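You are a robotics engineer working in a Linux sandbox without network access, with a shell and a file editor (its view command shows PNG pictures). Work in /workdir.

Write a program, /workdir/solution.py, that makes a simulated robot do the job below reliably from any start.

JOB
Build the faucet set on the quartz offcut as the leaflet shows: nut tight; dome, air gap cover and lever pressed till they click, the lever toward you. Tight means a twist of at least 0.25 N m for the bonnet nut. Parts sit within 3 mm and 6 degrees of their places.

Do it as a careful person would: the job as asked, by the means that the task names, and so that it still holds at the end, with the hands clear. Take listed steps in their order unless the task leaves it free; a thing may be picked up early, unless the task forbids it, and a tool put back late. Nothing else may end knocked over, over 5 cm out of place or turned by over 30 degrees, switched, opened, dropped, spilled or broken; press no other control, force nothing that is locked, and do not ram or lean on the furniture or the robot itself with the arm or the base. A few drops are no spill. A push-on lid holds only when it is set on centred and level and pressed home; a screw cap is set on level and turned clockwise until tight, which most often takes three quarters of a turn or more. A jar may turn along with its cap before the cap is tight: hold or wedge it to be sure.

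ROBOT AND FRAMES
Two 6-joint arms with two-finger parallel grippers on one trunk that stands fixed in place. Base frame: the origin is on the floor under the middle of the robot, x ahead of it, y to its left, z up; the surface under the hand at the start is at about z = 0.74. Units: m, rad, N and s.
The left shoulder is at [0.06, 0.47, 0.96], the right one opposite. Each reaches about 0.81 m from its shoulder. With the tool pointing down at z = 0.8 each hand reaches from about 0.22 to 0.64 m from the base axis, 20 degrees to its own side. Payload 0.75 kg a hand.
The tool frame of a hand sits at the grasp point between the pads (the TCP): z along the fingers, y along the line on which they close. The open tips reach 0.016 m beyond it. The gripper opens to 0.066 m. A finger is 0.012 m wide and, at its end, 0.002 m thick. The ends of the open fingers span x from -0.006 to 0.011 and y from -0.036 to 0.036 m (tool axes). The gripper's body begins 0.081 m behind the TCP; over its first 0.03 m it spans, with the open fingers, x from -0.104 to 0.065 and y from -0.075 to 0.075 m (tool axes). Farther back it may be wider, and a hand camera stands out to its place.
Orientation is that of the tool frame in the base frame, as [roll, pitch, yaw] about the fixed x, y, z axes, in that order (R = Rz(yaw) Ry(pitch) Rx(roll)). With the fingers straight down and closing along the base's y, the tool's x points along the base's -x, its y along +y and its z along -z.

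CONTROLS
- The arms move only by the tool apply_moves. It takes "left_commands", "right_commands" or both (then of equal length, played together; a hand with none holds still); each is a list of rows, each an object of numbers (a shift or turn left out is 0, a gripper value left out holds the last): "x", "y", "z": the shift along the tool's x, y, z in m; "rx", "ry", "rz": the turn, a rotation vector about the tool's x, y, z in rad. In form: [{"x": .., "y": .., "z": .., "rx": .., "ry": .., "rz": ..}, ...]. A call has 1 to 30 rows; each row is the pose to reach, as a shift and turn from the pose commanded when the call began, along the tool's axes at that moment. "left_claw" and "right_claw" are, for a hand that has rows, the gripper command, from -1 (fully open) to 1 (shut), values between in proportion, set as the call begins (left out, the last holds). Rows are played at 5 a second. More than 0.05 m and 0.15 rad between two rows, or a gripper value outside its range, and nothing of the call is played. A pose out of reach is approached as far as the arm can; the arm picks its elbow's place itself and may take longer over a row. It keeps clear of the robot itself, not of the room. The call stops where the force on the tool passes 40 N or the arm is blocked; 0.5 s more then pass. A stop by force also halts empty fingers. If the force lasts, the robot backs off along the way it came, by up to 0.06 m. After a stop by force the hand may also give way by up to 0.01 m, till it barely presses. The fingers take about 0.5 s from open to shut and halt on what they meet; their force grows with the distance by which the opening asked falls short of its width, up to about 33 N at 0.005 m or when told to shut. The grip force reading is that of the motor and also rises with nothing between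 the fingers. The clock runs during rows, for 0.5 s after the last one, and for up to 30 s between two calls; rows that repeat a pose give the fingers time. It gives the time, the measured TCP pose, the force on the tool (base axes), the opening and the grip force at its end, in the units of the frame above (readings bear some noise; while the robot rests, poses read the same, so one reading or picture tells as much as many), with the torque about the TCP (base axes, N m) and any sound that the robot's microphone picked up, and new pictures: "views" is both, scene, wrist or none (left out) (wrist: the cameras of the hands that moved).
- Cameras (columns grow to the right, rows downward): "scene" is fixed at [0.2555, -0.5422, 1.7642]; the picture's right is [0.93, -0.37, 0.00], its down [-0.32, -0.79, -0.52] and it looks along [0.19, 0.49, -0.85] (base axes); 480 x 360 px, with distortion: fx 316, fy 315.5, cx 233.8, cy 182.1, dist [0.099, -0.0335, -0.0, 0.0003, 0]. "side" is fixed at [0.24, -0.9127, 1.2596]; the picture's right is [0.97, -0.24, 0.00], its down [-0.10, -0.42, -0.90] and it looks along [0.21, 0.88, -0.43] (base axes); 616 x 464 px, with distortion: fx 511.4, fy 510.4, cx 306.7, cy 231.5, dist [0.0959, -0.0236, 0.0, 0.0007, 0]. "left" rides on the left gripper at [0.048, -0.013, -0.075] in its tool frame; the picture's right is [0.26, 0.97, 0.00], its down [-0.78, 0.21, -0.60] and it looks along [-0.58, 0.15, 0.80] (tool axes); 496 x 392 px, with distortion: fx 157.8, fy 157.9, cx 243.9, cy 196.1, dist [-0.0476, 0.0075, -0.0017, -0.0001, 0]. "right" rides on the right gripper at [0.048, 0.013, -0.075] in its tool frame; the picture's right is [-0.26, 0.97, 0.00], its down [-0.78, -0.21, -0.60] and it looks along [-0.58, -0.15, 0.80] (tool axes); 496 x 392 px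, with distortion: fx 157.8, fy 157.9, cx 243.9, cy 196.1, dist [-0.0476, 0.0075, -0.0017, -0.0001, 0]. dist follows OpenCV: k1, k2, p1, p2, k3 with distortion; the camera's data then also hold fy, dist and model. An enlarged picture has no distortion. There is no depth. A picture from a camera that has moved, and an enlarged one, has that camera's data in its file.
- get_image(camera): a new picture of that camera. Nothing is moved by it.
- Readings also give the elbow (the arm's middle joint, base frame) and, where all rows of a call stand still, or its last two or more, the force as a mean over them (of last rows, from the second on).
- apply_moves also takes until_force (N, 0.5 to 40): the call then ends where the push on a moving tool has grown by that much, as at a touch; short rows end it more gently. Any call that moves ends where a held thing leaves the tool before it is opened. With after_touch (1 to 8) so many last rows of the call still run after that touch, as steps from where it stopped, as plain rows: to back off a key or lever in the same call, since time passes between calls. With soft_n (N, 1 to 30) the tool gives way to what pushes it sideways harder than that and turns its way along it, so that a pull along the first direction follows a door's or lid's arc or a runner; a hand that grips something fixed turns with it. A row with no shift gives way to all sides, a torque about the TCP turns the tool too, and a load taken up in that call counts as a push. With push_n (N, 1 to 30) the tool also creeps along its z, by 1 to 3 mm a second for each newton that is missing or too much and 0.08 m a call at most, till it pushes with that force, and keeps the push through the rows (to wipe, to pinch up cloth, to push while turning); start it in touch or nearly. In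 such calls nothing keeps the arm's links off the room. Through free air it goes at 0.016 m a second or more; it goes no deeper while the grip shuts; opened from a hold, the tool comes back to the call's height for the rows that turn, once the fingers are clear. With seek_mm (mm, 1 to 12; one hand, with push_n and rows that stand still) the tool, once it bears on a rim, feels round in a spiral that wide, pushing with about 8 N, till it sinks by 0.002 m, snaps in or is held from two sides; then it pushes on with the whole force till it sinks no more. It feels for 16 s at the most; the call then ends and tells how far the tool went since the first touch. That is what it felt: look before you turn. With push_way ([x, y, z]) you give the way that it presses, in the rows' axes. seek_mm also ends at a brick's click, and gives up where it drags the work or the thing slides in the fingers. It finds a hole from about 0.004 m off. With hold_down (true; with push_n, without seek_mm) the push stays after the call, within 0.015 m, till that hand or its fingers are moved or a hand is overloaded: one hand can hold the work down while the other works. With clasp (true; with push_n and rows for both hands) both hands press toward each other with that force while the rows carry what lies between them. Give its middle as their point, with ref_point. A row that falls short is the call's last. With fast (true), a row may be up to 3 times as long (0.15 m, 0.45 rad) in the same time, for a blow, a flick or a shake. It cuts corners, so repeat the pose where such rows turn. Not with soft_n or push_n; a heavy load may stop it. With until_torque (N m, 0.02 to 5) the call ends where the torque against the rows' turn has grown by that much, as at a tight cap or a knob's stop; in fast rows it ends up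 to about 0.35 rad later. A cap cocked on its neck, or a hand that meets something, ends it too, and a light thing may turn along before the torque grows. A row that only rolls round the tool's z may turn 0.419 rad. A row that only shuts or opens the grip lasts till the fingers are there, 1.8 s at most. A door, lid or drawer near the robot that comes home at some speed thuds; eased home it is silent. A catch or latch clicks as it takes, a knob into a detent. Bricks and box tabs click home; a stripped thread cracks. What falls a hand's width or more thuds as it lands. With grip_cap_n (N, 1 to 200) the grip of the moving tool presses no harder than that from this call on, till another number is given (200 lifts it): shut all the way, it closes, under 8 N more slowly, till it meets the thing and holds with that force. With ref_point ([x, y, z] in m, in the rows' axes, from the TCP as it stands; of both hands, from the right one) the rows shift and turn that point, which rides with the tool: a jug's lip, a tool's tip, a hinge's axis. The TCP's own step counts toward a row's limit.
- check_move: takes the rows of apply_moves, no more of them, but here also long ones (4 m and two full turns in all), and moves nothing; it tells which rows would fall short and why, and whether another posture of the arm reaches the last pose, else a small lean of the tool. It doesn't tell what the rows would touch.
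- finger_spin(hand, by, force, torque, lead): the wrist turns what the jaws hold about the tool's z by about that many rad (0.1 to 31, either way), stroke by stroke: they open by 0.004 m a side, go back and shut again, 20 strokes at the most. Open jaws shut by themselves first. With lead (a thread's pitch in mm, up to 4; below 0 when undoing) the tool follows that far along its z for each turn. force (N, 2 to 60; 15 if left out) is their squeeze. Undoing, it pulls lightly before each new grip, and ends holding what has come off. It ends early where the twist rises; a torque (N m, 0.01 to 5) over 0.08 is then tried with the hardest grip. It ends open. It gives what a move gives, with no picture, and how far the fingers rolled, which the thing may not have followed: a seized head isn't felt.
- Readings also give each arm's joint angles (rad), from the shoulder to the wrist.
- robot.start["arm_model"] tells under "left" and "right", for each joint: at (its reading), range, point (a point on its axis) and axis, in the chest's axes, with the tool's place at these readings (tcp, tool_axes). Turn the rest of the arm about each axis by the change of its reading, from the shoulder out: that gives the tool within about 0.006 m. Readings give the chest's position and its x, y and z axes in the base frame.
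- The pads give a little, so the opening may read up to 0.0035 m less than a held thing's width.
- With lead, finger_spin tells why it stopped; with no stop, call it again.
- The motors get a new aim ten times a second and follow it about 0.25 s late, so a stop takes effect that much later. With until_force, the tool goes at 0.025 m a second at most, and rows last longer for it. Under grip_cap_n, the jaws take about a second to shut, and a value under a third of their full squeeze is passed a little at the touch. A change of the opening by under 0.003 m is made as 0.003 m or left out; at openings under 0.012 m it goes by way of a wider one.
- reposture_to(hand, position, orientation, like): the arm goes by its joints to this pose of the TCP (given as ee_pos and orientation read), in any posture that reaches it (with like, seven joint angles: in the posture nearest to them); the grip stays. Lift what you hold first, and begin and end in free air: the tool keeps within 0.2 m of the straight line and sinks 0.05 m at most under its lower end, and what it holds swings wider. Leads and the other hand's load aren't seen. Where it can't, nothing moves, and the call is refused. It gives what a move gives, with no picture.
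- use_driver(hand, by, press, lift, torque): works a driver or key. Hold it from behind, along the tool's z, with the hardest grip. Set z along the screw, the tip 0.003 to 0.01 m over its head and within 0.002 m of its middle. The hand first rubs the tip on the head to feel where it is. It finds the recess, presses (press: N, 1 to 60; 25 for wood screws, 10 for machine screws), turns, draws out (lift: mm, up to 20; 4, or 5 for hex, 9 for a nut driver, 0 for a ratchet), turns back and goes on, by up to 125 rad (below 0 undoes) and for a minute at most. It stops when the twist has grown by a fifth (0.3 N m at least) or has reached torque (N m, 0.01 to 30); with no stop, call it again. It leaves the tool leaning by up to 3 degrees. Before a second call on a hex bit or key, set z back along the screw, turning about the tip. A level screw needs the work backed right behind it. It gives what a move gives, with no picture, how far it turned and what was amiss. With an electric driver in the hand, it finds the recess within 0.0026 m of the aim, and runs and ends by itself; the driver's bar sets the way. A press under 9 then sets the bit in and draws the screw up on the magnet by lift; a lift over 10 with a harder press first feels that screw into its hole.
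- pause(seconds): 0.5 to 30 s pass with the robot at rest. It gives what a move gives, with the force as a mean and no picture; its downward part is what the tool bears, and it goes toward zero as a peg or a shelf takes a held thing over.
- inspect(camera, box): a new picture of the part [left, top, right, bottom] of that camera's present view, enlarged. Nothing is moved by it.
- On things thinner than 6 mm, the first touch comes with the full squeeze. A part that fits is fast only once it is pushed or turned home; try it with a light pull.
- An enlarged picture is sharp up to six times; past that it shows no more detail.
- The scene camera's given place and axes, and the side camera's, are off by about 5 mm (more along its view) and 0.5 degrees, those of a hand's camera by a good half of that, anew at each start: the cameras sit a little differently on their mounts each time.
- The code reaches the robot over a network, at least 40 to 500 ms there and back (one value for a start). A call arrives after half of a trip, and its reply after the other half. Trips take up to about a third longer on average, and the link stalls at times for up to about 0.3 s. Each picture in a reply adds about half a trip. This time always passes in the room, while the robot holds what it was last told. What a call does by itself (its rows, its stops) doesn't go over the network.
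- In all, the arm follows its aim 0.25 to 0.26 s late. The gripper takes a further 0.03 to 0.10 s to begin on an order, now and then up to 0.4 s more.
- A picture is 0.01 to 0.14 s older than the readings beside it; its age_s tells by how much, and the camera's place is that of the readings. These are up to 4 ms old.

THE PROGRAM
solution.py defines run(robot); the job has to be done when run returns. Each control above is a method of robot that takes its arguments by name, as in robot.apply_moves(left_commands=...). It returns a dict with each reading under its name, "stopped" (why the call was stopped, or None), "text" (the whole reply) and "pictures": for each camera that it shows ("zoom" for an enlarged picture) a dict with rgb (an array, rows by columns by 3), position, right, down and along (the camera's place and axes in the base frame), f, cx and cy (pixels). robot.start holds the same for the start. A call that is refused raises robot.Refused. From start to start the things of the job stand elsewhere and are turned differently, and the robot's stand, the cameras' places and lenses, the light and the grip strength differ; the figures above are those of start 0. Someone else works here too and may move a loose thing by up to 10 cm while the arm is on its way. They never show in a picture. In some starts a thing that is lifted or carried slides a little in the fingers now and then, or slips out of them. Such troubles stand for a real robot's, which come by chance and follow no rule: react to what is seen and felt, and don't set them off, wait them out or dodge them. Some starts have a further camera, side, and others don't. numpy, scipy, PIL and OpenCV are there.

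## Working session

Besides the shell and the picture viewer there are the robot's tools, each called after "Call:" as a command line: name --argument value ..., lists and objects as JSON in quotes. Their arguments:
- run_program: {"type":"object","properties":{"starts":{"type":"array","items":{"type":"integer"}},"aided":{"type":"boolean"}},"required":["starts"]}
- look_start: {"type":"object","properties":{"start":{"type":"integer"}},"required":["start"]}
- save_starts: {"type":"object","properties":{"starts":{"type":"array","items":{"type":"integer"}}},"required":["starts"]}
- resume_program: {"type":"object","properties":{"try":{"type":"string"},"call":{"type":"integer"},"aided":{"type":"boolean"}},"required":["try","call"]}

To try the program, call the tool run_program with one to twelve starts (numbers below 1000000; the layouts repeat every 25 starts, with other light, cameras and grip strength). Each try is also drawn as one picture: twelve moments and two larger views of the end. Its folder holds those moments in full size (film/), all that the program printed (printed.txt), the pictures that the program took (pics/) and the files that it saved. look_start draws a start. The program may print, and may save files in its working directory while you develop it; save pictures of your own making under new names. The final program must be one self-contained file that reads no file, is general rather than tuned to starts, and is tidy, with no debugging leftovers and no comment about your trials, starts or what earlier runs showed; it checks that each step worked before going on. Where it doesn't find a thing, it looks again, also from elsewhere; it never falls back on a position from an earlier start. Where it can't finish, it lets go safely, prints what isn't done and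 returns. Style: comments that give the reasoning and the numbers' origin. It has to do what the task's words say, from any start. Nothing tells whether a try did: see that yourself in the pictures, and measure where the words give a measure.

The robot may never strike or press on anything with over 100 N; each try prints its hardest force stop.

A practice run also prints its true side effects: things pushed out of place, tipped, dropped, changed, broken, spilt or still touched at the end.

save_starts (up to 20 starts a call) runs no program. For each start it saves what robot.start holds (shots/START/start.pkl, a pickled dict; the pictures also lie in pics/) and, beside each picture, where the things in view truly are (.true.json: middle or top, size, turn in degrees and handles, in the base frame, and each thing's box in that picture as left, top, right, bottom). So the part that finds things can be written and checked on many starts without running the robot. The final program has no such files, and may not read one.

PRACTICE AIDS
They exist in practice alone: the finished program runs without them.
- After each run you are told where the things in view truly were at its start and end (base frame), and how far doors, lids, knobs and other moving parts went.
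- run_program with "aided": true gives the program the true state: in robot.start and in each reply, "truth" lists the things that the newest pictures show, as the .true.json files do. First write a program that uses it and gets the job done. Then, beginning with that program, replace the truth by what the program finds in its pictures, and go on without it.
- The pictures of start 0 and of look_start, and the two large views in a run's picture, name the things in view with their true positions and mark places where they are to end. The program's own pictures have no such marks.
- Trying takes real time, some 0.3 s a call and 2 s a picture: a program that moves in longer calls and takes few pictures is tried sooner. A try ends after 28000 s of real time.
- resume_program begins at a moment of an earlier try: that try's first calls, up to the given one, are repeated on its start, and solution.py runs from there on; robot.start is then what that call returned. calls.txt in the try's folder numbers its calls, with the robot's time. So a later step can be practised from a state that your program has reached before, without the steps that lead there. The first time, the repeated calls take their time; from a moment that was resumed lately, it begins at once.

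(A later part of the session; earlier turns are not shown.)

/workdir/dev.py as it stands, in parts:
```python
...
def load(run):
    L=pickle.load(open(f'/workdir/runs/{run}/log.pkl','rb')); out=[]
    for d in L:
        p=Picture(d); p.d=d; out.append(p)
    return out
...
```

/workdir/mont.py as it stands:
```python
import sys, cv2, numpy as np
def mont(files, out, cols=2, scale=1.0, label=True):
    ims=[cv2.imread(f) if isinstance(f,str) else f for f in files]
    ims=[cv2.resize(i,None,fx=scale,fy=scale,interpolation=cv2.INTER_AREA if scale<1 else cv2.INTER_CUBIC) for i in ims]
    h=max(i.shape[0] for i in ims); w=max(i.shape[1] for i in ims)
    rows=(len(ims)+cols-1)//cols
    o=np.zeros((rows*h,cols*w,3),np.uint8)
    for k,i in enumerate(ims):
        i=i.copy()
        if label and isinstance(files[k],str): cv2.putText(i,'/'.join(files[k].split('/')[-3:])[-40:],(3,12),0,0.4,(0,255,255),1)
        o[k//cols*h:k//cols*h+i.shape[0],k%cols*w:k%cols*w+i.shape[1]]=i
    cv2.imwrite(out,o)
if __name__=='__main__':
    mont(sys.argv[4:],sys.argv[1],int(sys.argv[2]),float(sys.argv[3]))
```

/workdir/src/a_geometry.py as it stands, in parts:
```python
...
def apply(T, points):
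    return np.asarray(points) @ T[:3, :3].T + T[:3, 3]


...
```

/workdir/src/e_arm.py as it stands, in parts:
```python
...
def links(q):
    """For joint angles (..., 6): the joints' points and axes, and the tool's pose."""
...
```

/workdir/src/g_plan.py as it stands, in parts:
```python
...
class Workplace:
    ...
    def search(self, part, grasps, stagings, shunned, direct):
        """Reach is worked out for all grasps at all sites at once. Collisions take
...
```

```bash
cd /workdir && cat src/f_parts.py src/g_plan.py
```

```text
# ----------------------------------------------------------------------------
# The parts: where they go and how they can be held
# ----------------------------------------------------------------------------

YAWS = np.arange(-165, 181, 15) * DEG
TILTS = np.array([-45, -30, -15, 0, 12, 22, 30, 37, 44, 51, 58, 70, 90, 110]) * DEG
TIP_CORNERS = np.array([(x, 0, FINGER_CUTS[0][0]) for x in FINGER_CUTS[0][1]]) * MM

# A way to hold a part: the tool's pose in the part's frame, the spot between
# the fingers that is put on the part, the widths shut and open, a cost, and
# whether it is firm enough to fit the part with.
Grasp = namedtuple("Grasp", "pose pad width opening cost firm", defaults=[True])
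# A round stretch of a part that the fingers can close on.
Band = namedtuple("Band", "centre axis radius")


def floor(points):
    """The height of the board or the table under each point."""
    x, y = points[..., 0] / MM, points[..., 1] / MM
    on_board = (x > BOARD_X[0]) & (x < BOARD_X[1]) & (y > BOARD_Y[0]) & (y < BOARD_Y[1])
    return np.where(on_board, BOARD_TOP, TABLE_TOP) * MM


def raised(T, height):
    return moved(T, np.asarray(height)[..., None] * Z)


def overreach(poses):
    """How high a part has to be let go for the fingertips to stay 1 mm above its seat."""
    lowest = (poses[..., 2, :3] @ TIP_CORNERS.T).min(-1) + poses[..., 2, 3]
    return np.where(lowest < -0.1 * MM, MM - lowest, 0)


def band(centre, axis, radius):
    return Band(np.array(centre) * MM, unit(axis), radius * MM)


def grasps_on(shape, band, R, pad, cost, firm=True, spare=16):
    """The grasp with the tool's axes R on a band, as a list: empty if the hand,
    open or shut, would touch another bit of the part."""
    G, width = pose(band.centre - R @ pad, R), round(2 * band.radius / MM)
    opening = min(width + spare, round(WIDEST / MM))
    rest = shape.cloud[norm(np.cross(shape.cloud - band.centre, band.axis)) > band.radius + 0.8 * MM]
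    room = min(gap(palm(1).solids + palm(-1).solids, G, shape.cloud, 6 * MM),
               *(gap(fingers(w).solids, G, rest, 6 * MM) for w in (width, opening)))
    return [Grasp(G, pad, 2 * band.radius, opening * MM, cost + 1 - room / (6 * MM), firm)] if room > 1.5 * MM else []


class Part:
    """A loose part. Lengths are given in mm.

    seat: its origin's place in the finished set.
    entry, clear: the heights of its origin at which it meets what it fits on,
        and at which it passes over everything there.
    holds: bands round its axis, as (height, radius, how far the fingertips may
        reach below the part's bottom).
    limbs: further bands, good enough to carry or turn it by.
    facing: "keyed" if it goes on one way round only, "swivels" if it can be
        turned afterward; a round part has none.
    press: the push (N) that the hand gives it before letting go.
    top: for a part that clicks, its top's height and the opening with which
        both fingertips land on that top.
    weight, centre: about what it weighs (N), and where.
    """

    def __init__(self, name, shape, seat, entry, holds, clear=None, limbs=(), facing=None, press=4, top=None, weight=0,
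                 centre=(0, 0, 0)):
        self.name, self.shape, self.facing, self.press = name, shape, facing, press
        self.seat, self.entry, self.clear = pose(np.array(seat) * MM), entry * MM, (clear or entry) * MM
        self.weight, self.centre = weight, np.array(centre) * MM
        self.bands = [band((0, 0, height), Z, radius) for height, radius, _ in holds] + list(limbs)
        self.T, self.sure, self.mounted, self.clicked = None, False, False, False

        self.grasps = []
        for hold, (height, _, under) in zip(self.bands, holds):
            for tilt in TILTS:
                # The grip's middle lies between the fingertip's lowest corner
                # and the pad's middle, as far up as the room below allows.
                corner = TIP_CORNERS[0] + ramp(tilt, -0.1, 0.1) * (TIP_CORNERS[1] - TIP_CORNERS[0])
                depth = (corner - PAD) @ [np.sin(tilt), 0, np.cos(tilt)]
                share = min(1, (height + under) * MM / max(depth, 1e-6))
                for R in pointing(YAWS, tilt):
                    self.grasps += grasps_on(shape, hold, R, corner + share * (PAD - corner), 0.6 * (1 - share) + 0.4 * (tilt < 0))
        # Once mounted, the spout is best turned by the far end of its tube.
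        self.handles = self.grasps + [grasp for yaw in (0, np.pi) for R in pointing(yaw, TILTS) if shape is SPOUT
                                      for grasp in grasps_on(shape, limbs[-1], R, PAD, -0.5, spare=24)]
        self.presses = [grasp for tilt in TILTS[5:10] for R in pointing(YAWS, tilt) if top
                        for grasp in grasps_on(shape, band((0, 0, top[0] + 4), Z, top[1] / 2), R, TIP_CORNERS[1], 0, spare=0)]

    @property
    def middle(self):
        return apply(self.T, self.shape.middle)

    @property
    def lift(self):
        """How far it has to rise to be off any stand that it may be on."""
        if self.on_post(self.T):
            return max(self.clear + 12 * MM - self.T[2, 3], 0.01)
        return 0.05 if self.shape is SPOUT else 0.03

    def on_post(self, T):
        """Whether, at the pose T, it is upright over its seat."""
        return norm((T - self.seat)[:2, 3]) < 8 * MM and T[2, 2] > np.cos(20 * DEG) and T[2, 3] > self.seat[2, 3] - 0.01

    def rests(self):
        """The ways it stands or lies by itself on a flat top: poses over the origin."""
        turns = {SPOUT: [rot(-15.2 * DEG * Y)], PUMP: [rot(side * 98 * DEG * X) for side in (1, -1)]}.get(self.shape, [np.eye(3)])
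        if self.shape in (CARTRIDGE, COVER) and abs(self.T[2, 2]) < 0.5:      # it may also stay on the side it lies on
            turns.append(rot(swing(self.T[:3, 2], self.T[:3, 2] * [1, 1, 0])) @ self.T[:3, :3])
        return [pose(-np.r_[(R @ self.shape.middle)[:2], (self.shape.hull @ R[2]).min()], R) for R in turns]


def kit():
    """The parts in the leaflet's order."""
    thin = [(2, 27, 4), (2, 27, 0)]
    tube = [band((x, 0, 11.1 - 0.37 * x), (1, 0, -0.37), 10) for x in (-55, -68, -82, -145)]
    handle = [band((x, 0, 15.5 - 0.16 * x), (1, 0, -0.16), 8.1) for x in (-35, -55, -75)]
    return [
        Part("base ring", BASE_RING, (0, 0, 0), 76, [(4, 29, 3), (4, 29, -0.5)]),
        Part("lower bearing ring", BEARING_RING, (0, 0, 9.8), 76, thin),
        Part("spout", SPOUT, (0, 0, 13.8), 76, [(45, 27, 0)], limbs=tube, facing="swivels", press=15, weight=2,
             centre=(-65, 0, 38)),
        Part("upper bearing ring", BEARING_RING, (0, 0, 61.8), 76, thin),
        Part("cartridge", CARTRIDGE, (0, 0, 51), 76, [(49, 12.45, 0), (28, 17.35, 0)], facing="keyed", press=12,
             weight=0.4, centre=(0, 0, 28)),
        Part("nut", NUT, (0, 0, 74), 86, [(16, 26.35, 0)], clear=124),
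        Part("dome", DOME, (0, 0, 90.5), 106, [(6, 26.2, -1)], clear=124, press=24, top=(14, 33)),
        Part("lever", LEVER, (0, 0, 105), 124, [(16, 19.5, -2)], limbs=handle, facing="keyed", press=24, top=(24.6, 16),
             weight=0.8, centre=(-18, 0, 17)),
        Part("air gap cover", COVER, (0, SIDE, 3), 42, [(40, 22.5, 0), (30, 22.5, 0)], press=24, top=(52, 16),
             weight=0.5, centre=(0, 0, 30)),
        Part("soap pump", PUMP, (0, -SIDE, -30.5), 14, [(84, 12.9, 0), (55, 12.9, 0)], limbs=[band((0, 0, 35), Z, 5.6)],
             facing="swivels", press=10, weight=0.5, centre=(-3, 0, 62))]


# ----------------------------------------------------------------------------
# The workplace: what stands in the way, ways round it, and plans to bring a
# part to its seat
# ----------------------------------------------------------------------------

class Workplace:
    def __init__(self, robot):
        self.robot = robot
        self.arms = [Arm(robot, "left"), Arm(robot, "right")]
        self.parts = kit()
        self.leaflet = [(LEAFLET, pose(y * Y)) for y in (-0.2, 0.2)]     # till it is found: wherever it may be
        # The part in a hand: which, its pose in the tool's frame, and the grasp that was aimed at.
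        self.held, self.hold, self.grasp, self.holder = None, None, None, None

    def scene(self, without=None):
        """Everything solid, as (shape, pose)."""
        parts = [(part.shape, part.T) for part in self.parts if part.T is not None and part is not without]
        return [(SLAB, IDENTITY), (STANDS, IDENTITY)] + self.leaflet + parts

    def cloud(self, without=None):
        return np.vstack([apply(T, shape.cloud) for shape, T in self.scene(without)])

    @staticmethod
    def headroom(arm, tools, opening=WIDEST):
        """How far the lowest corner of the hand is above the board or the table."""
        corners = np.vstack([fingers(round(opening / MM)).hull[::12], arm.palm.hull[::4]]
                            + [hull.corners for hull in arm.palm.solids + fingers(round(opening / MM), 2).solids])
        points = corners @ tools[..., :3, :3].swapaxes(-1, -2) + tools[..., None, :3, 3]
        return (points[..., 2] - floor(points)).min(-1)

    @staticmethod
    def room(arm, tool, cloud, opening=WIDEST, limit=0.04):
        """How far the hand is from the nearest point of the cloud."""
        return gap(fingers(round(opening / MM)).solids + arm.palm.solids, tool, cloud, limit)

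    def travel(self, arm, goal, **options):
        """Goes to a posture, raising the arm at the shoulder as far as it takes
        to pass over everything."""
        for other in self.arms:
            if other is not arm and not other.parked and goal is not PARKED:
                self.travel(other, PARKED)
        cloud = self.cloud(self.held)
        tree = cKDTree(cloud)

        def clearances(q):
            tools = arm.tool(q)
            room = np.minimum([self.room(arm, tool, cloud, arm.grip) for tool in tools], self.headroom(arm, tools))
            if self.held and arm is self.holder:
                points = np.array([apply(tool @ self.hold, self.held.shape.cloud[::5]) for tool in tools])
                room = np.minimum(room, np.minimum(tree.query(points, distance_upper_bound=0.05)[0],
                                                   points[..., 2] - floor(points)).min(1))
            return room

        # The ends may be tight; elsewhere 25 mm cover the lag and corners cut.
        ends = np.array([arm.q, goal])
        tight, places = clearances(ends), arm.tool(ends)[:, :3, 3]
        routes = []
        for height in -1, 0.06, 0.11, 0.16, 0.21, 0.27:
            tops = ends.copy()
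            tops[:, 1] -= np.maximum(height - places[:, 2], 0) / norm((places - arm.base[:3, 3])[:, :2])
            corners = np.array([ends[0], tops[0], tops[1], ends[1]])
            q = np.vstack([np.linspace(a, b, 2 + int(np.abs((b - a) * [1, 1, 1, 0.4, 0.4, 0.4]).max() / 0.025))
                           for a, b in zip(corners, corners[1:])])
            away = norm(arm.tool(q)[:, None, :3, 3] - places)
            shortfall = (np.minimum((tight - 3 * MM + 0.25 * away).min(1), 25 * MM) - clearances(q)).max()
            routes.append((shortfall, [c for before, c in zip(corners, corners[1:]) if np.any(c != before)]))
            if shortfall <= 0:
                break
        arm.follow(min(routes, key=lambda route: route[0])[1] or [goal], rest=1, **options)

    def viewpoints(self, arm, point, distances, slants=(0, 20, 40, 55)):
        """Postures, best first, from which the hand camera sees a point past its
        fingers: it does along the tool's z."""
        azimuth = bearing(point - arm.base[:3, 3])
        distance, slant, turn, roll = (grid.ravel() for grid in np.meshgrid(
            distances, np.array(slants) * DEG, np.arange(-90, 91, 30) * DEG, [0, -0.8, 0.8]))
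        R = pointing(azimuth + turn, slant - 0.1, roll)
        eyes = point - distance[:, None] * (R @ unit([-0.1, 0, 1]))
        tools = pose(eyes - R @ arm.mount[:3, 3], R)
        q = arm.joints(tools)
        cost = awkwardness(q) + 0.1 * np.abs(turn) + 0.1 * np.abs(roll) + distance
        cloud = self.cloud(self.held)
        for k in np.argsort(cost):
            if (np.isfinite(cost[k]) and self.headroom(arm, tools[k]) > 0.04 and self.room(arm, tools[k], cloud) > 0.035
                    and unhidden(eyes[k], point[None], self.leaflet)[0]):
                yield q[k]

    def stagings(self, part):
        """Free places to set a part down for a new grip: near the middle of each
        arm's reach, and between the two, where the other arm can take over."""
        tree = cKDTree(self.cloud(part)[:, :2])
        spots = np.array([(x, y, 0) for x in (-205, -100, -40, 20) for y in range(-400, 401, 40)]) * MM
        spots[:, 2] = floor(spots)
        poses = []
        for anchor in apply(self.arms[1].base @ inverse(self.arms[1].root), [(0.34, 0, 0), (0.42, 0.3, 0), (0.42, -0.3, 0)]):
            found = 0
            for spot in spots[np.argsort(norm((spots - anchor)[:, :2]))]:
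                free = []
                for T in (pose(spot, spin(Z, yaw)) @ rest for rest in part.rests() for yaw in YAWS):
                    points = apply(T, part.shape.cloud[::7])
                    low = points[points[:, 2] < spot[2] + 14 * MM]
                    margin = low[:, None] + 8 * MM * np.array([X, -X, Y, -Y])
                    if (tree.query(points[:, :2])[0].min() > 25 * MM and np.all(floor(margin) == spot[2])
                            and low[:, 0].min() > TABLE_EDGE * MM + 0.03):
                        free.append(T)
                poses += free
                found += bool(free)
                if found == 2:
                    break
        return poses

    def efforts(self, arm, tools, rise, opening):
        """The awkwardness of tool poses and of lifting from them; endless where
        the hand would be in the table."""
        effort = np.full(len(tools), np.inf)
        for rows in np.array_split(np.flatnonzero(tools[:, 2, 2] < 0.2), 1 + len(tools) // 3000):
            effort[rows] = awkwardness(arm.joints(tools[rows]))
            rows = rows[np.isfinite(effort[rows])]
            effort[rows] = (effort[rows] + awkwardness(arm.joints(raised(tools[rows], rise[rows])))) / 2
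            effort[rows[self.headroom(arm, tools[rows], opening) < -0.7 * MM]] = np.inf
        return effort + 0.4 * angle_between(tools[:, :3, 2], -Z) ** 2

    def makeshifts(self, part):
        """Grasps for a part that lies badly, far off or hemmed in: on any of its
        bands and up to 22 degrees askew. They only serve to fetch it."""
        R = pointing(*(grid.ravel() for grid in np.meshgrid(YAWS, TILTS[4:11], np.arange(-90, 91, 15) * DEG)))
        cloud, grasps = self.cloud(part), []
        cloud = cloud[norm(cloud - part.middle) < 0.3]
        for hold in part.bands * bool(part.weight):
            askew = np.abs(R[:, :, 1] @ part.T[:3, :3] @ hold.axis)
            for pad in PAD, PINCH:
                tools, opening = pose(apply(part.T, hold.centre) - R @ pad, R), min(2 * hold.radius + 0.012, WIDEST)
                for arm in self.arms:
                    cost = self.efforts(arm, tools, np.full(len(R), part.lift), opening) + 8 * askew ** 2 + 4 * R[:, 2, 1] ** 2
                    good = (grasp for k in np.argsort(cost) if cost[k] < np.inf and askew[k] < 0.38
                            and self.room(arm, tools[k], cloud, opening, 6 * MM) > MM
                            for grasp in grasps_on(part.shape, hold, part.T[:3, :3].T @ R[k], pad, 1.5 + 16 * askew[k] ** 2, False, 12))
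                    grasps += islice(good, 12)
        return grasps

    def plan(self, part, shunned=(), direct=True):
        """The first leg (arm, grasp, where to, whether that is the seat) of the
        cheapest way to the seat, with up to two stops for a new grip. A part in
        the hand starts out with the grip as it is."""
        grasps = part.grasps + ([self.grasp._replace(pose=inverse(self.hold))] if self.held else [])
        cost, leg = self.search(part, grasps, [], shunned, direct)
        # A leg costs 2, so a stop can only pay against a dearer plan.
        if cost > 4.5:
            grasps = grasps if self.held else grasps + self.makeshifts(part)
            cost, leg = self.search(part, grasps, self.stagings(part), shunned, direct)
        if leg is None:
            raise Trouble(f"no grip brings the {part.name} to its seat")
        return leg

    def search(self, part, grasps, stagings, shunned, direct):
        """Reach is worked out for all grasps at all sites at once. Collisions take
        longer, so only the plan in the lead is checked for them, till one stays
        in the lead."""
        poses, pads, widths, openings, costs, firm = map(np.array, zip(*grasps))
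        yaws = [0] if part.facing == "keyed" else YAWS
        sites = np.array([self.holder.tool() @ self.hold if self.held else part.T]
                         + [part.seat @ pose(R=spin(Z, yaw)) for yaw in yaws] + stagings)
        final = np.arange(1, 1 + len(yaws))
        rise = np.full(len(sites), part.lift)
        rise[final] = part.clear - part.seat[2, 3] + 12 * MM
        drop = overreach(poses) * firm * (np.arange(len(sites)) > 0)[:, None]
        # Round parts give the same tool pose many times over; each is judged once.
        keys = (sites.swapaxes(1, 2) @ np.sin(np.arange(16) ** 2).reshape(4, 4)).reshape(-1, 16) @ poses.reshape(-1, 16).T
        _, first, same = np.unique((keys + drop).round(11), return_index=True, return_inverse=True)
        same = same.reshape(keys.shape)

        def tools(k):
            s, g = divmod(first[k], len(grasps))
            return raised(sites[s] @ poses[g], drop[s, g])

        chunks = np.array_split(np.arange(len(first)), 1 + len(first) // 10000)
        cost = np.array([np.concatenate([self.efforts(arm, tools(k), rise[first[k] // len(grasps)], openings.max())
                                         for k in chunks])[same] for arm in self.arms]) + costs / 2
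        # A pinch hardly resists turning about the line between the fingertips.
        offset = part.centre - (poses[:, :3, :3] @ pads[..., None])[..., 0] - poses[:, :3, 3]
        cost += (part.weight * (sites[:, 2, :3] @ np.cross(poses[:, :3, 1], offset).T) / 0.015) ** 2
        cost[:, final] += np.where(firm, 0, np.inf)
        if part.facing == "swivels":
            cost[:, final] += (0.6 * (np.abs(yaws) > 0.01) + 0.6 * np.abs(yaws))[:, None]
        starts = sites[0] @ poses
        cost[:, 0] += 4 * starts[:, 2, 1] ** 2       # the fingers come down best when they close level
        for arm, tool in shunned:
            cost[self.arms.index(arm), 0] += 1.5 * (norm(rotvec(inverse(starts) @ tool)) < 20 * DEG)
        checked = set()
        if self.held:
            a = self.arms.index(self.holder)
            cost[:, 0] = np.inf
            cost[a, 0, -1] = 0
            checked.add((a, same[0, -1]))

        # What the part will rest on is left out: the fingertips are meant to come close to it.
        cloud = self.cloud(part)
        aside = norm(cloud[:, :2] - part.seat[:2, 3])
        tree = cKDTree(cloud[(aside > 0.035) & (cloud[:, 2] > MM)])
        cloud = cloud[(aside > 0.05) | (cloud[:, 2] > max(part.seat[2, 3], 0) + MM)]
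        for s in final:
            cost[:, s] += np.inf if tree.query(apply(sites[s], part.shape.cloud))[0].min() < 8 * MM else 0

        while True:
            total, legs = self.cheapest(cost, final, direct)
            fresh = {(a, same[s, g]): g for a, g, *ends in legs for s in ends if (a, same[s, g]) not in checked}
            if not legs:
                return total, None
            if not fresh:
                note("   plan", legs=[(self.arms[a].side, "" if firm[g] else "makeshift", int(np.arccos(-(sites[s0] @ poses[g])[2, 2]) / DEG), int(np.arccos(-(sites[s1] @ poses[g])[2, 2]) / DEG), (sites[s1][:2, 3] * 1000).round().tolist(), int(bearing(sites[s1][:3, 0]) / DEG), round(cost[a, s0, g], 1), round(cost[a, s1, g], 1)) for a, g, s0, s1 in legs])
                a, g, _, s = legs[0]
                return total, (self.arms[a], grasps[g], sites[s], s in final)
            for (a, k), g in fresh.items():
                near = cloud[norm(cloud - apply(tools(k), -0.08 * Z)) < 0.2]
                room = min(self.room(self.arms[a], raised(tools(k), h), near, w, 6 * MM)
                           for h, w in ((0, widths[g]), (0, openings[g]), (0.015, openings[g]), (0.035, openings[g])))
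                cost[a, same == k] += np.inf if room < -0.5 * MM else 3 * (1 - room / (6 * MM)) ** 2
            checked |= set(fresh)

    @staticmethod
    def cheapest(cost, final, direct):
        """The least cost and its legs (arm, grasp, from, to), for costs by arm, site and grasp; site 0 is the start."""
        best, least = [], np.inf
        resting, history = np.r_[0, np.full(cost.shape[1] - 1, np.inf)], []
        for _ in range(3):
            taking = resting[:, None] + cost
            origin = taking.argmin(1)
            arriving = (taking.min(1)[:, None] + cost + 2).transpose(1, 0, 2).reshape(cost.shape[1], -1)
            history.append((origin, arriving.argmin(1)))
            resting = arriving.min(1)
            if resting[final].min() < least and (direct or len(history) > 1):
                site, least, best = final[resting[final].argmin()], resting[final].min(), []
                for origin, choice in reversed(history):
                    a, g = divmod(choice[site], cost.shape[2])
                    best.insert(0, (a, g, origin[a, g], site))
                    site = origin[a, g]
            resting[:final[-1] + 1] = np.inf
        return least, best

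    def sweep(self, part, grasps, turn):
        """The arm and grasp that can turn a mounted part farthest about its axis,
        up to the given turn, and how far that is."""
        steps = np.linspace(0, turn, 2 + int(abs(turn) / (5 * DEG)))
        tools = (part.T @ pose(R=spin(Z, steps)))[:, None] @ np.array([grasp.pose for grasp in grasps])
        cloud, choices = self.cloud(part), []
        for arm in self.arms:
            effort = awkwardness(arm.joints(tools)).T
            for g, count in enumerate(np.cumprod(effort < 0.9, 1).sum(1)):
                if count > 1:
                    choices.append((effort[g, :count].mean() + grasps[g].cost - count / 4, arm, g, count))
        for _, arm, g, count in sorted(choices, key=lambda choice: choice[0]):
            if all(self.room(arm, tool, cloud, grasps[g].opening, 6 * MM) > 3 * MM for tool in tools[:count, g]):
                return arm, grasps[g], steps[count - 1]
        raise Trouble(f"no hand can turn the {part.name}")
```

```bash
cd /workdir && cat > t5.py <<'E'
from dev import *
import re
o=pickle.load(open('runs/017_start2/map.pkl','rb'))
rows=[]
for s,root,Q,r in o:
    m=re.search(r"row ([\d, ]+) \(row (\d+): (.*?);",r)
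    if m:
        k=int(m.group(1).split(',')[0]); why=m.group(3); 
        pts,ax,T=links(Q[k-1]); T=root@T; W=apply(root,pts[3]); E=apply(root,pts[2])
        sg=1 if s=='right' else -1
        if 'body' in why: print(s[0],k,m.group(2),'tcp',T[:3,3],'z',T[:3,2].round(1),'x',T[:3,0].round(1),'wrist',W,'q',Q[k-1].round(2))
        else: print('   ',why[:20],Q[k-1].round(2))
E
timeout 100 python3 t5.py | awk '/^    /{n++; if(n>8) next} {print}' | cut -c1-200 | head -90
```

```text
    joint 6 at its end ( [0.22 0.29 2.31 1.18 0.81 1.84]
    joint 2 at its end ( [ 1.23  0.89  0.97 -0.6   1.02 -2.22]
    joint 4 at its end ( [ 0.29 -0.17  2.48  2.07  0.65  1.14]
    the arm can't take t [-0.31  0.45  2.41  1.41  1.01  1.13]
r 23 23 tcp [ 0.198 -0.13   0.854] z [-0.3  0.6 -0.8] x [-0.7  0.4  0.6] wrist [ 0.253 -0.25   1.004] q [0.85 0.18 2.32 1.2  0.7  0.5 ]
    joint 6 at its end ( [ 1.27  0.36  1.65 -0.51  1.67 -2.3 ]
r 23 23 tcp [ 0.193 -0.232  0.812] z [-0.8  0.1 -0.6] x [-0.6 -0.3  0.8] wrist [ 0.357 -0.253  0.925] q [ 0.63  0.57  2.03  0.61  1.4  -0.01]
    joint 6 at its end ( [-0.79  0.11  2.1   0.18  1.54  1.73]
    the arm can't take t [ 0.15 -0.26  2.51  1.55  0.58  1.57]
r 25 25 tcp [ 0.211 -0.095  0.774] z [-0.2 -0.4 -0.9] x [-0.6  0.8 -0.2] wrist [ 0.259 -0.019  0.953] q [1.16 0.78 1.44 0.06 1.39 2.07]
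    joint 6 at its end ( [ 0.74 -0.25  2.45 -1.2   1.45 -2.3 ]
r 30 30 tcp [ 0.163 -0.431  0.926] z [-0.5  0.6 -0.6] x [ 0.8  0.5 -0.1] wrist [ 0.257 -0.557  1.048] q [-0.42 -0.17  2.55  0.4   1.6   2.07]
r 28 28 tcp [ 0.175 -0.134  0.857] z [ 0.2 -0.2 -1. ] x [0.9 0.5 0.1] wrist [ 0.142 -0.104  1.052] q [ 1.35  0.27  1.96 -0.22  1.04 -2.21]
r 25 25 tcp [ 0.189 -0.272  0.828] z [ 0.  0. -1.] x [ 1.  -0.2  0. ] wrist [ 0.184 -0.273  1.028] q [ 1.01 -0.05  2.52 -0.03  0.65 -1.94]
r 25 25 tcp [ 0.2   -0.37   0.768] z [-0.6 -0.2 -0.8] x [-0.7  0.6  0.4] wrist [ 0.313 -0.34   0.93 ] q [0.47 0.42 2.36 0.15 0.99 1.  ]
r 30 30 tcp [0.194 0.106 0.786] z [-0.  0. -1.] x [1.  0.2 0. ] wrist [0.195 0.101 0.985] q [ 1.34  1.08  0.7   0.01  1.34 -2.01]
r 29 29 tcp [ 0.212 -0.026  0.755] z [-0.2 -0.2 -0.9] x [ 0.1 -1.   0.2] wrist [0.26  0.022 0.942] q [ 1.19  0.91  1.2   0.13  1.35 -0.46]
r 27 27 tcp [ 0.238 -0.225  0.796] z [ 0.1  0.  -1. ] x [ 0.8 -0.6  0.1] wrist [ 0.212 -0.234  0.993] q [ 1.    0.19  2.37 -0.19  0.48 -1.29]
r 26 26 tcp [ 0.195 -0.554  0.816] z [-0.5 -0.6 -0.6] x [-0.8  0.3  0.5] wrist [ 0.302 -0.428  0.928] q [ 0.17  0.38  2.5  -0.61  1.19  0.76]
r 20 20 tcp [ 0.227 -0.534  0.712] z [-0.3  0.8 -0.6] x [-0.1  0.6  0.8] wrist [ 0.279 -0.686  0.83 ] q [-0.78  0.8   2.17  0.42  1.09  0.22]
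r 22 22 tcp [ 0.231 -0.099  0.794] z [-0.  0. -1.] x [ 0.7 -0.7 -0. ] wrist [ 0.233 -0.105  0.994] q [ 1.13  0.46  1.88  0.03  0.78 -1.24]
r 30 30 tcp [0.205 0.086 0.817] z [-0.2  0.1 -1. ] x [ 0.8  0.6 -0.1] wrist [0.239 0.06  1.012] q [ 1.25  0.9   0.97  0.22  1.21 -2.59]
r 28 28 tcp [ 0.313 -0.308  0.754] z [ 0.4 -0.1 -0.9] x [ 0.8 -0.4  0.4] wrist [ 0.236 -0.28   0.936] q [ 0.82  0.36  2.45 -1.2   0.42 -0.71]
r 28 28 tcp [ 0.166 -0.038  0.861] z [ 0.2  0.3 -0.9] x [-0.6  0.8  0.1] wrist [ 0.13  -0.101  1.046] q [ 1.38  0.28  1.96 -0.22  0.56  2.46]
r 28 28 tcp [ 0.193 -0.162  0.856] z [ 0.1 -0.3 -0.9] x [-0.2 -0.9  0.3] wrist [ 0.163 -0.104  1.045] q [ 1.3   0.29  1.94 -0.24  1.16  0.01]
r 30 30 tcp [ 0.245 -0.594  0.765] z [ 0.3  0.8 -0.6] x [-0.6 -0.3 -0.7] wrist [ 0.177 -0.743  0.878] q [-1.17  0.62  2.27  0.73  1.15 -2.47]
r 25 25 tcp [ 0.282 -0.106  0.824] z [ 0.7  0.3 -0.6] x [ 0.  -0.9 -0.4] wrist [ 0.138 -0.171  0.945] q [ 1.32  0.4   2.27 -1.84  0.69  1.58]
r 19 19 tcp [ 0.209 -0.184  0.827] z [-0.6  0.8 -0.2] x [-0.3  0.   0.9] wrist [ 0.33  -0.336  0.873] q [ 0.46  0.64  2.25  1.31  1.4  -0.  ]
r 30 30 tcp [ 0.156 -0.499  1.009] z [-0.2 -0.9 -0.5] x [-0.5 -0.3  0.8] wrist [ 0.195 -0.325  1.101] q [ 0.82 -0.38  2.51 -0.51  1.99 -0.02]
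r 24 24 tcp [ 0.204 -0.17   0.824] z [ 0.1 -0.8 -0.6] x [-0.6  0.5 -0.7] wrist [ 0.192 -0.009  0.942] q [ 1.29  0.76  1.51 -0.29  1.77  2.31]
r 28 28 tcp [ 0.15  -0.092  0.859] z [-0.6  0.8 -0.3] x [-0.  -0.4 -0.9] wrist [ 0.262 -0.244  0.922] q [ 0.84  0.47  2.28  1.64  1.19 -2.48]
r 30 30 tcp [ 0.158 -0.061  0.865] z [-0.1  0.8 -0.6] x [-0.7 -0.4 -0.5] wrist [ 0.172 -0.223  0.98 ] q [ 1.15  0.21  2.41  2.27  0.55 -1.76]
r 23 23 tcp [ 0.23  -0.51   0.758] z [-0.3 -0.7 -0.7] x [ 0.8 -0.6  0.2] wrist [ 0.298 -0.375  0.889] q [ 0.38  0.55  2.43 -0.65  0.98 -1.48]
r 28 28 tcp [ 0.241 -0.216  0.788] z [ 0. -0. -1.] x [-0.6 -0.8  0. ] wrist [ 0.236 -0.208  0.988] q [ 0.98  0.28  2.24 -0.07  0.64  0.06]
r 27 27 tcp [ 0.285 -0.007  0.777] z [ 0.8  0.  -0.6] x [-0.6 -0.3 -0.8] wrist [ 0.125 -0.013  0.897] q [ 1.43  0.82  1.59 -1.22  1.    1.91]
r 30 30 tcp [ 0.223 -0.492  0.801] z [-0.1  0.  -1. ] x [-0.5  0.8  0.1] wrist [ 0.242 -0.497  1.   ] q [-0.15 -0.06  2.71  0.01  0.59  0.84]
r 29 29 tcp [ 0.192 -0.326  0.85 ] z [-0.3 -0.3 -0.9] x [-0.7 -0.6  0.4] wrist [ 0.251 -0.272  1.033] q [0.8  0.05 2.36 0.03 1.14 0.01]
r 28 28 tcp [ 0.247 -0.22   0.779] z [-0.6  0.5 -0.6] x [ 0.8  0.6 -0.2] wrist [ 0.362 -0.326  0.903] q [0.45 0.58 2.15 0.96 1.1  2.3 ]
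r 25 25 tcp [ 0.206 -0.189  0.823] z [ 0.3 -0.5 -0.8] x [-0.7  0.4 -0.5] wrist [ 0.144 -0.088  0.984] q [ 1.35  0.46  1.93 -0.44  1.27  2.19]
r 25 25 tcp [ 0.203 -0.529  0.795] z [-0.7 -0.  -0.7] x [ 0.2 -1.  -0.2] wrist [ 0.34  -0.526  0.94 ] q [-0.2   0.38  2.36 -0.16  1.15 -1.93]
r 27 27 tcp [ 0.186 -0.031  0.81 ] z [ 0.1 -0.3 -0.9] x [-1.   0.1 -0.2] wrist [0.162 0.038 0.996] q [ 1.37  0.77  1.28 -0.19  1.42  1.6 ]
r 30 30 tcp [ 0.212 -0.553  0.832] z [ 0.1  0.  -1. ] x [0.7 0.7 0.1] wrist [ 0.201 -0.562  1.031] q [-0.58 -0.26  2.73  0.1   0.65  1.65]
r 29 29 tcp [ 0.193 -0.414  0.896] z [-0.2 -0.2 -1. ] x [ 0.3 -0.9  0.1] wrist [ 0.229 -0.377  1.089] q [ 0.5  -0.37  2.55 -0.08  1.21 -1.36]
r 23 23 tcp [ 0.192 -0.028  0.837] z [-0.4  0.7 -0.6] x [0.4 0.7 0.6] wrist [ 0.265 -0.177  0.947] q [0.96 0.48 2.08 1.62 0.82 1.44]
r 30 30 tcp [ 0.182 -0.059  0.754] z [-0.5 -0.1 -0.9] x [ 0.9 -0.2 -0.4] wrist [ 0.273 -0.045  0.931] q [ 1.11  0.77  1.53  0.43  1.16 -2.13]
r 29 29 tcp [ 0.228 -0.019  0.779] z [-0.1  0.3 -1. ] x [-0.8  0.6  0.2] wrist [ 0.239 -0.07   0.972] q [1.15 0.59 1.72 0.26 0.63 1.65]
r 29 29 tcp [0.224 0.019 0.811] z [ 0.4  0.  -0.9] x [ 0.9 -0.3  0.4] wrist [0.136 0.012 0.99 ] q [ 1.42  0.69  1.46 -0.56  0.96 -1.15]
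r 26 26 tcp [ 0.209 -0.159  0.806] z [-0.1 -0.8 -0.6] x [-1.   0.2 -0.1] wrist [ 0.224 -0.008  0.935] q [ 1.23  0.81  1.45 -0.19  1.74  1.52]
r 28 28 tcp [0.249 0.086 0.838] z [ 0.6  0.4 -0.7] x [ 0.5 -0.9 -0.2] wrist [ 0.133 -0.003  0.974] q [ 1.42  0.68  1.55 -1.16  0.58  0.31]
r 30 30 tcp [ 0.165 -0.448  0.985] z [-0.2  1.  -0.2] x [-0.3 -0.3 -0.9] wrist [ 0.205 -0.638  1.031] q [-0.86 -0.09  2.55  0.53  1.93 -2.44]
r 22 22 tcp [ 0.196 -0.127  0.837] z [-0.8  0.4 -0.5] x [-0.5  0.1  0.9] wrist [ 0.355 -0.205  0.93 ] q [0.73 0.6  1.91 0.99 1.39 0.49]
r 23 23 tcp [ 0.206 -0.483  0.736] z [-0.5  0.7 -0.5] x [0.5 0.8 0.5] wrist [ 0.312 -0.615  0.842] q [-0.52  0.75  2.25  0.34  1.14  1.03]
l 23 23 tcp [0.206 0.167 0.839] z [-0.  -0.1 -1. ] x [-0.5 -0.9  0.1] wrist [0.208 0.183 1.038] q [-1.09  0.16  2.18 -0.07  0.74 -2.12]
l 24 24 tcp [0.222 0.263 0.78 ] z [-0.2  0.8 -0.6] x [-1.  -0.   0.2] wrist [0.254 0.106 0.899] q [-1.08  0.72  1.82  0.23  1.51 -1.11]
l 24 24 tcp [0.202 0.15  0.788] z [-0.3 -0.4 -0.9] x [-0.9 -0.2  0.4] wrist [0.255 0.226 0.965] q [-0.9   0.34  2.25 -0.91  0.6  -0.42]
l 28 28 tcp [ 0.192 -0.018  0.845] z [ 0.   0.1 -1. ] x [ 0.8 -0.6  0. ] wrist [ 0.183 -0.029  1.044] q [-1.33  0.68  1.27  0.06  1.24  2.41]
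l 29 29 tcp [0.177 0.015 0.833] z [ 0.4  0.2 -0.9] x [ 0.9 -0.   0.4] wrist [ 0.098 -0.021  1.013] q [-1.49  0.66  1.42  0.44  1.26  1.47]
l 27 27 tcp [0.233 0.14  0.799] z [ 0.2 -0.1 -1. ] x [-0.7  0.7 -0.2] wrist [0.194 0.167 0.993] q [-1.16  0.3   2.18  0.28  0.48 -0.65]
l 29 29 tcp [0.235 0.353 0.754] z [-0.1 -0.4 -0.9] x [ 0.3  0.9 -0.4] wrist [0.255 0.428 0.938] q [-0.21  0.28  2.66 -1.09  0.45  2.69]
l 24 24 tcp [0.336 0.263 0.781] z [ 0.7  0.6 -0.3] x [ 0.5 -0.1  0.9] wrist [0.188 0.145 0.845] q [-1.2   0.79  2.03  1.19  1.35  0.7 ]
l 30 30 tcp [0.145 0.34  0.856] z [-0.2 -0.  -1. ] x [ 0.9  0.4 -0.2] wrist [0.179 0.344 1.053] q [-0.82 -0.33  2.68 -0.18  0.9   2.07]
l 24 24 tcp [0.218 0.049 0.807] z [-0.2 -0.4 -0.9] x [ 0.2  0.9 -0.5] wrist [0.266 0.13  0.983] q [-1.02  0.47  1.91 -0.75  0.66  1.39]
l 29 29 tcp [0.232 0.143 0.769] z [ 0.2  0.1 -1. ] x [-0.8 -0.5 -0.2] wrist [0.201 0.126 0.966] q [-1.18  0.46  2.02  0.27  0.7  -1.94]
```

```bash
cd /workdir && cat src/b_shapes.py src/c_models.py
```

```text
# ----------------------------------------------------------------------------
# Solids: what a camera can see of them and what a hand can bump into
# ----------------------------------------------------------------------------

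GREY, WHITE, BRASS, BLUE, RED, DARK = range(6)
COLOURS = {"white": WHITE, "brass": BRASS, "blue": BLUE, "red": RED, "dark": DARK}


def spaced(a, b, step):
    """Points about a step apart along the line from a to b."""
    n = max(1, int(round(norm(b - a) / step)))
    return a + (b - a) * ((np.arange(n) + 0.5) / n)[:, None]


def edge_rows(points, tangent, normal_a, normal_b, crease):
    """Edge samples: place, direction, both faces' normals, and how plainly the
    edge shows where it isn't part of the outline (0 to 1)."""
    columns = [np.broadcast_to(c, points.shape) for c in (points, tangent, normal_a, normal_b)]
    return np.column_stack(columns + [np.full(len(points), float(crease))])


def transformed(table, T):
    """A table of a place and directions to each row, moved by T."""
    table = table.copy()
    for k in range(0, table.shape[1] - 2, 3):
        table[:, k:k + 3] = table[:, k:k + 3] @ T[:3, :3].T
    table[:, :3] += T[:3, 3]
    return table


class Turned:
    """A solid of revolution. The profile lists (radius, height[, crease]) in
    mm with the material on its left; one that doesn't end on the axis closes
    on itself."""

    def __init__(self, material, profile, at=(0, 0, 0), axis=Z, step=2 * MM):
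        self.material = material
        self.frame = pose(np.array(at) * MM, rot(swing(Z, unit(axis))))
        closed = profile[0][0] > 0
        crease = [p[2] if len(p) > 2 else 0 for p in profile]
        corners = np.array([p[:2] for p in profile], float) * MM
        self.a = corners if closed else corners[:-1]
        self.b = np.roll(corners, -1, 0)[:len(self.a)]
        flat = unit(self.b - self.a)[:, ::-1] * [1, -1]
        self.radius = norm(corners).max()

        def ring(r, z, count, phase=0.0):
            t = (np.arange(count) + phase) * 2 * np.pi / count
            return np.column_stack([r * np.cos(t), r * np.sin(t), np.full(count, z)])

        edges, skin = [], []
        for i, (r, z) in enumerate(corners):
            if r > 0:
                n = max(16, int(2 * np.pi * r / step))
                edges.append(edge_rows(ring(r, z, n), ring(1, 0, n, n / 4), ring(*flat[i - 1], n),
                                       ring(*flat[i], n), crease[i]))
        for a, b, normal in zip(self.a, self.b, flat):
            # 64 facets keep the outline within 0.12 % of the radius.
            for r, z in spaced(a, b, step) if abs(normal[0]) > 0.05 else ():
                edges.append(edge_rows(ring(r, z, 64), ring(*unit(b - a), 64), ring(*normal, 64, -0.5),
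                                       ring(*normal, 64, 0.5), 0))
            bands = spaced(a, b, 1.5 * step)
            for r, z in bands:
                n = max(4, int(2 * np.pi * r / (1.5 * step)))
                area = 2 * np.pi * r * norm(b - a) / len(bands)
                skin.append(np.column_stack([ring(r, z, n), ring(*normal, n), np.full(n, area / n)]))
        self.edges, self.skin = transformed(np.vstack(edges), self.frame), transformed(np.vstack(skin), self.frame)
        self.middle = self.frame[:3, 3]

    def hit(self, origin, rays):
        """The multiple of each ray at which it first meets the solid."""
        o, d = (origin - self.middle) @ self.frame[:3, :3], rays @ self.frame[:3, :3]
        rise = self.b[:, 1] - self.a[:, 1]
        rise = np.where(np.abs(rise) < 2e-5, 2e-5, rise)     # a flat face as a very blunt cone
        slope = (self.b[:, 0] - self.a[:, 0]) / rise
        r0, dr = self.a[:, 0] + slope * (o[2] - self.a[:, 1]), slope * d[:, 2:]
        A = (d[:, :2] ** 2).sum(1)[:, None] - dr ** 2
        B = (d[:, :2] @ o[:2])[:, None] - r0 * dr
        square = B * B - A * (o[:2] @ o[:2] - r0 ** 2)
        root, A = np.sqrt(np.maximum(square, 0)), np.where(A == 0, 1e-18, A)
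        best = np.full(len(d), np.inf)
        for t in (-B - root) / A, (-B + root) / A:
            along = (o[2] + t * d[:, 2:] - self.a[:, 1]) / rise
            best = np.minimum(best, np.where((square >= 0) & (along >= 0) & (along <= 1) & (t > 0), t, np.inf).min(1))
        return best


class Hull:
    """The convex hull of corners given in mm."""

    def __init__(self, material, corners, crease=1.0, step=2 * MM):
        self.material = material
        hull = ConvexHull(np.array(corners, float) * MM)
        self.corners = hull.points[hull.vertices]
        self.planes = np.unique(hull.equations.round(7) + 0.0, axis=0)
        self.middle = self.corners.mean(0)
        self.radius = norm(self.corners - self.middle).max()
        edges, skin = [], []
        for i, (facet, neighbours) in enumerate(zip(hull.simplices, hull.neighbors)):
            normal = hull.equations[i, :3]
            for k, j in enumerate(neighbours):
                bend = angle_between(normal, hull.equations[j, :3])
                if j > i and bend > 1e-3:
                    a, b = hull.points[np.delete(facet, k)]
                    edges.append(edge_rows(spaced(a, b, step), unit(b - a), normal, hull.equations[j, :3],
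                                           crease * (bend > 30 * DEG)))
            a, b, c = hull.points[facet]
            lines = zip(spaced(a, b, 1.5 * step), spaced(c, b, 1.5 * step * norm(b - c) / norm(b - a)))
            points = np.vstack([spaced(u, v, 1.5 * step) for u, v in lines])
            area = norm(np.cross(b - a, c - a)) / 2
            skin.append(np.hstack([points, np.tile([*normal, area / len(points)], (len(points), 1))]))
        self.edges, self.skin = np.vstack(edges), np.vstack(skin)

    def hit(self, origin, rays):
        rate = rays @ self.planes[:, :3].T
        t = -(self.planes[:, :3] @ origin + self.planes[:, 3]) / np.where(rate == 0, 1e-18, rate)
        enter, leave = np.where(rate < 0, t, -np.inf).max(1), np.where(rate >= 0, t, np.inf).min(1)
        return np.where((enter <= leave) & (enter > 0), enter, np.inf)


def block(material, xs, ys, zs, **options):
    return Hull(material, [(x, y, z) for x in xs for y in ys for z in zs], **options)


def rod(material, radius, start, end):
    way = np.subtract(end, start)
    return Turned(material, [(0, 0), (radius, 0), (radius, norm(way)), (0, norm(way))], start, way)


class Shape:
    """Solids that move as one."""

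    def __init__(self, *solids):
        self.solids = solids
        self.edges = np.vstack([s.edges for s in solids])
        self.skin = np.vstack([s.skin for s in solids])
        self.colours = np.concatenate([[COLOURS.get(s.material, GREY)] * len(s.skin) for s in solids])
        self.chrome = np.concatenate([[s.material == "chrome"] * len(s.skin) for s in solids])
        self.hull = self.edges[ConvexHull(self.edges[:, :3]).vertices, :3]
        self.middle = (self.hull.min(0) + self.hull.max(0)) / 2
        self.radius = norm(self.hull - self.middle).max()
        points = np.vstack([self.edges[:, :3], self.skin[:, :3]])
        self.cloud = points[np.unique(np.floor(points / (3 * MM)), axis=0, return_index=True)[1]]

    def hit(self, T, origin, rays):
        origin, rays = (origin - T[:3, 3]) @ T[:3, :3], rays @ T[:3, :3]
        best, directions = np.full(len(rays), np.inf), unit(rays)
        for solid in self.solids:
            to = solid.middle - origin
            near = np.flatnonzero(to @ to - (directions @ to) ** 2 < solid.radius ** 2)
            if len(near):
                best[near] = np.minimum(best[near], solid.hit(origin, rays[near]))
        return best


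def gap(hulls, T, points, limit=0.04):
    """About how far the nearest point lies outside convex solids at the pose T."""
    local = apply(inverse(T), points)
    corners = np.vstack([hull.corners for hull in hulls])
    for k in range(3):
        local = local[(local[:, k] > corners[:, k].min() - limit) & (local[:, k] < corners[:, k].max() + limit)]
    for hull in hulls:
        near = local[norm(local - hull.middle) < hull.radius + limit]
        if len(near):
            limit = min(limit, (hull.planes[:, :3] @ near.T + hull.planes[:, 3:]).max(0).min())
    return limit


def unhidden(eye, points, scene):
    """Which points can be seen from the eye past a list of (shape, pose)."""
    clear = np.ones(len(points), bool)
    for shape, T in scene:
        clear[clear] = shape.hit(T, eye, points[clear] - eye) > 1
    return clear




# ----------------------------------------------------------------------------
# The kit, in mm, as measured in enlarged pictures. A part's frame has its
# origin on the axis at the bottom, z up, and its front (tube, key, handle,
# nozzle) toward -x: the way it stands in the finished set.
# ----------------------------------------------------------------------------

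FINE = 1.5 * MM

BASE_RING = Shape(Turned("chrome", [(21.9, 0, 0.7), (29, 0, 0.7), (29, 5), (26.8, 9.8, 1), (21.9, 9.8, 1)], step=FINE))
BEARING_RING = Shape(Turned("white", [(21.9, 0, 1), (27, 0, 1), (27, 3.2, 0.3), (26.2, 4), (22.9, 4, 0.3),
                                      (21.9, 3, 1)], step=FINE))
SPOUT = Shape(Turned("chrome", [(22, 0, 0.5), (27, 0, 1), (27, 48, 1), (22, 48, 1)]),
              rod("chrome", 10, (-25, 0, 20.4), (-167, 0, 73)), rod("chrome", 10, (-164, 0, 75), (-180, 0, 64)),
              Turned("chrome", [(0, 44.7), (11, 44.7, 1), (11, 64, 0.5), (0, 64)], at=(-180, 0, 0)))
CARTRIDGE = Shape(Turned("blue", [(0, 0), (15.9, 0, 0.5), (17.35, 1.5), (17.35, 35.3, 0.7), (15.4, 36.6, 0.3),
                                  (12.45, 36.6, 0.7), (12.45, 53.7, 0.7), (10.5, 55.2, 0.3), (0, 55.2)], step=FINE),
                  block("white", (-4.4, 4.4), (-4.4, 4.4), (55.2, 73), step=FINE),
                  Hull("red", [(x, side * y, z) for x in (-20.5, -17) for side in (1, -1)
                               for y, z in ((0.8, 12), (2.6, 16), (2.6, 24.5))], step=FINE))
NUT = Shape(Turned("brass", [(22, 0, 1), (26.35, 0, 1), (26.35, 24, 1), (13, 24, 1), (13, 20, 0.5), (22, 20)],
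                   step=FINE))
DOME = Shape(Turned("chrome", [(22, 0, 1), (26.2, 0, 1), (26.2, 8), (24.1, 11.5), (21, 13.2), (13.2, 14.2, 1),
                               (13.2, 0, 0.3)], step=FINE))
LEVER = Shape(Turned("chrome", [(0, 0), (19.5, 0, 1), (19.5, 19), (16, 24.6, 1), (0, 24.6)]),
              Hull("chrome", [(x, y, z - d) for x, z in ((-17, 21.2), (-97, 34)) for y in (-8.1, 8.1) for d in (0, 6)]))
COVER = Shape(Turned("chrome", [(0, 44), (20.1, 44), (20.1, 0), (22.5, 0, 1), (22.5, 46), (20.1, 52, 1), (0, 52)]),
              Turned("dark", [(0, 43), (19.5, 43), (19.5, 0, 1), (20, 0), (20, 44), (0, 44)]))
PUMP = Shape(Turned("white", [(0, 0), (3.1, 0), (5.6, 2.5), (5.6, 44.5), (0, 44.5)], step=FINE),
             Turned("chrome", [(0, 44.5), (12.9, 44.5, 1), (12.9, 59, 1), (5.1, 59, 0.7), (5.1, 75, 0.7),
                               (12.9, 75, 1), (12.9, 88), (11.4, 89.5, 1), (0, 89.5)], step=FINE),
             rod("chrome", 3.5, (-12, 0, 84), (-60, 0, 82)), rod("chrome", 3.3, (-59, 0, 83), (-66, 0, 74)))

# The slab with what is fixed to it: the faucet body, the air gap's stub and
# the soap flange. The origin is on the body's axis in the slab's top face.
SIDE = 95
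SLAB = Shape(block("quartz", (-60, 60), (-140, 140), (-30, 0), step=4 * MM),
             Turned("brass", [(0, 0), (21.1, 0, 1), (21.1, 17.9, 1), (21.1, 20.1, 1), (21.1, 46.9, 1), (21.1, 49.1, 1),
                              (21.1, 74.5), (19.6, 76, 0.7), (19, 76, 0.7), (17.8, 74.8, 0.5), (17.8, 51), (0, 51)]),
             Turned("white", [(0, 0), (24, 0, 1), (24, 3, 0.5), (18.6, 3, 1), (18.6, 39, 0.5), (15.5, 42, 0.3),
                              (0, 42)], at=(0, SIDE, 0)),
             Turned("chrome", [(0, 0), (19.4, 0, 1), (19.4, 14, 1), (8.7, 14, 1), (6, 11.5, 1), (6, 1), (0, 1)],
                    at=(0, -SIDE, 0)))


def peg(x, y, radius, height):
    return Turned("wood", [(0, -55), (radius, -55, 0.5), (radius, height - 55, 1), (0, height - 55)], (x, y, 0),
                  step=3 * MM)


# The kit board under the slab, with its stands, in the slab's frame.
BOARD_X, BOARD_Y, BOARD_TOP, TABLE_TOP, TABLE_EDGE = (-150, 170), (-440, 440), -55.5, -67.5, -290
BOARD = Shape(block("wood", BOARD_X, BOARD_Y, (TABLE_TOP, BOARD_TOP), step=8 * MM))
STANDS = Shape(peg(70, 215, 20.5, 33), peg(70, 395, 11.5, 44), peg(120, -215, 16, 5), peg(120, -215, 5, 18),
               peg(120, -300, 16, 43), *(peg(-75, y, r, h) for y in (215, 300, 385) for r, h in ((24, 7), (20, 11))))
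# The A3 leaflet leans back on its easel, somewhere along the back of the board.
LEAFLET = Shape(Hull("white", [(x, y, z) for x, z in ((188, -67), (340, 200), (400, -67)) for y in (-220, 220)],
                     step=8 * MM))


# ----------------------------------------------------------------------------
# The gripper, in mm along the tool's axes, from the task's figures and from
# pictures that one hand took of the other
# ----------------------------------------------------------------------------

WIDEST = 0.066
# Cuts through a finger: z, the span in x, and the span in y beyond half the opening.
FINGER_CUTS = [(16, (-1.3, 8.4), (0.2, 1.9)), (-20, (-13.6, 16.5), (3.3, 15.6)), (-36, (-24, 20), (4, 22)),
               (-52, (-33, 30), (5, 26)), (-75, (-26, 21), (6, 25))]
PAD = np.array([3.5, 0, 8]) * MM       # the middle of a fingertip's solid end
PINCH = np.array([5, 0, 13]) * MM      # where the tapered fingers bear on a part


@lru_cache(maxsize=64)
def fingers(opening_mm, cuts=len(FINGER_CUTS)):
    return Shape(*(Hull("black", [(x, side * (opening_mm / 2 + y), z) for z, xs, ys in pair for x in xs for y in ys],
                        crease=0, step=(1 if cuts == 2 else 6) * MM)
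                   for side in (1, -1) for pair in zip(FINGER_CUTS, FINGER_CUTS[1:cuts])))


TIPS = Shape(*fingers(round(WIDEST / MM), 2).solids)
TIPS.edges = TIPS.edges[TIPS.edges[:, 2] > -17 * MM]        # without the cut where the model ends


@lru_cache(maxsize=2)
def palm(camera_side):
    """The rail, the wrist, the hand camera on its stalk and the bracket opposite."""
    coarse = dict(step=10 * MM)
    return Shape(block("black", (-30, 20), (-75, 75), (-105, -75), **coarse),
                 block("black", (-34, 30), (-35, 35), (-215, -105), **coarse),
                 block("black", (20, 65), (-2 * camera_side, 32 * camera_side), (-96, -68), **coarse),
                 block("black", (-125, -30), (-26, 26), (-148, -92), **coarse))
```

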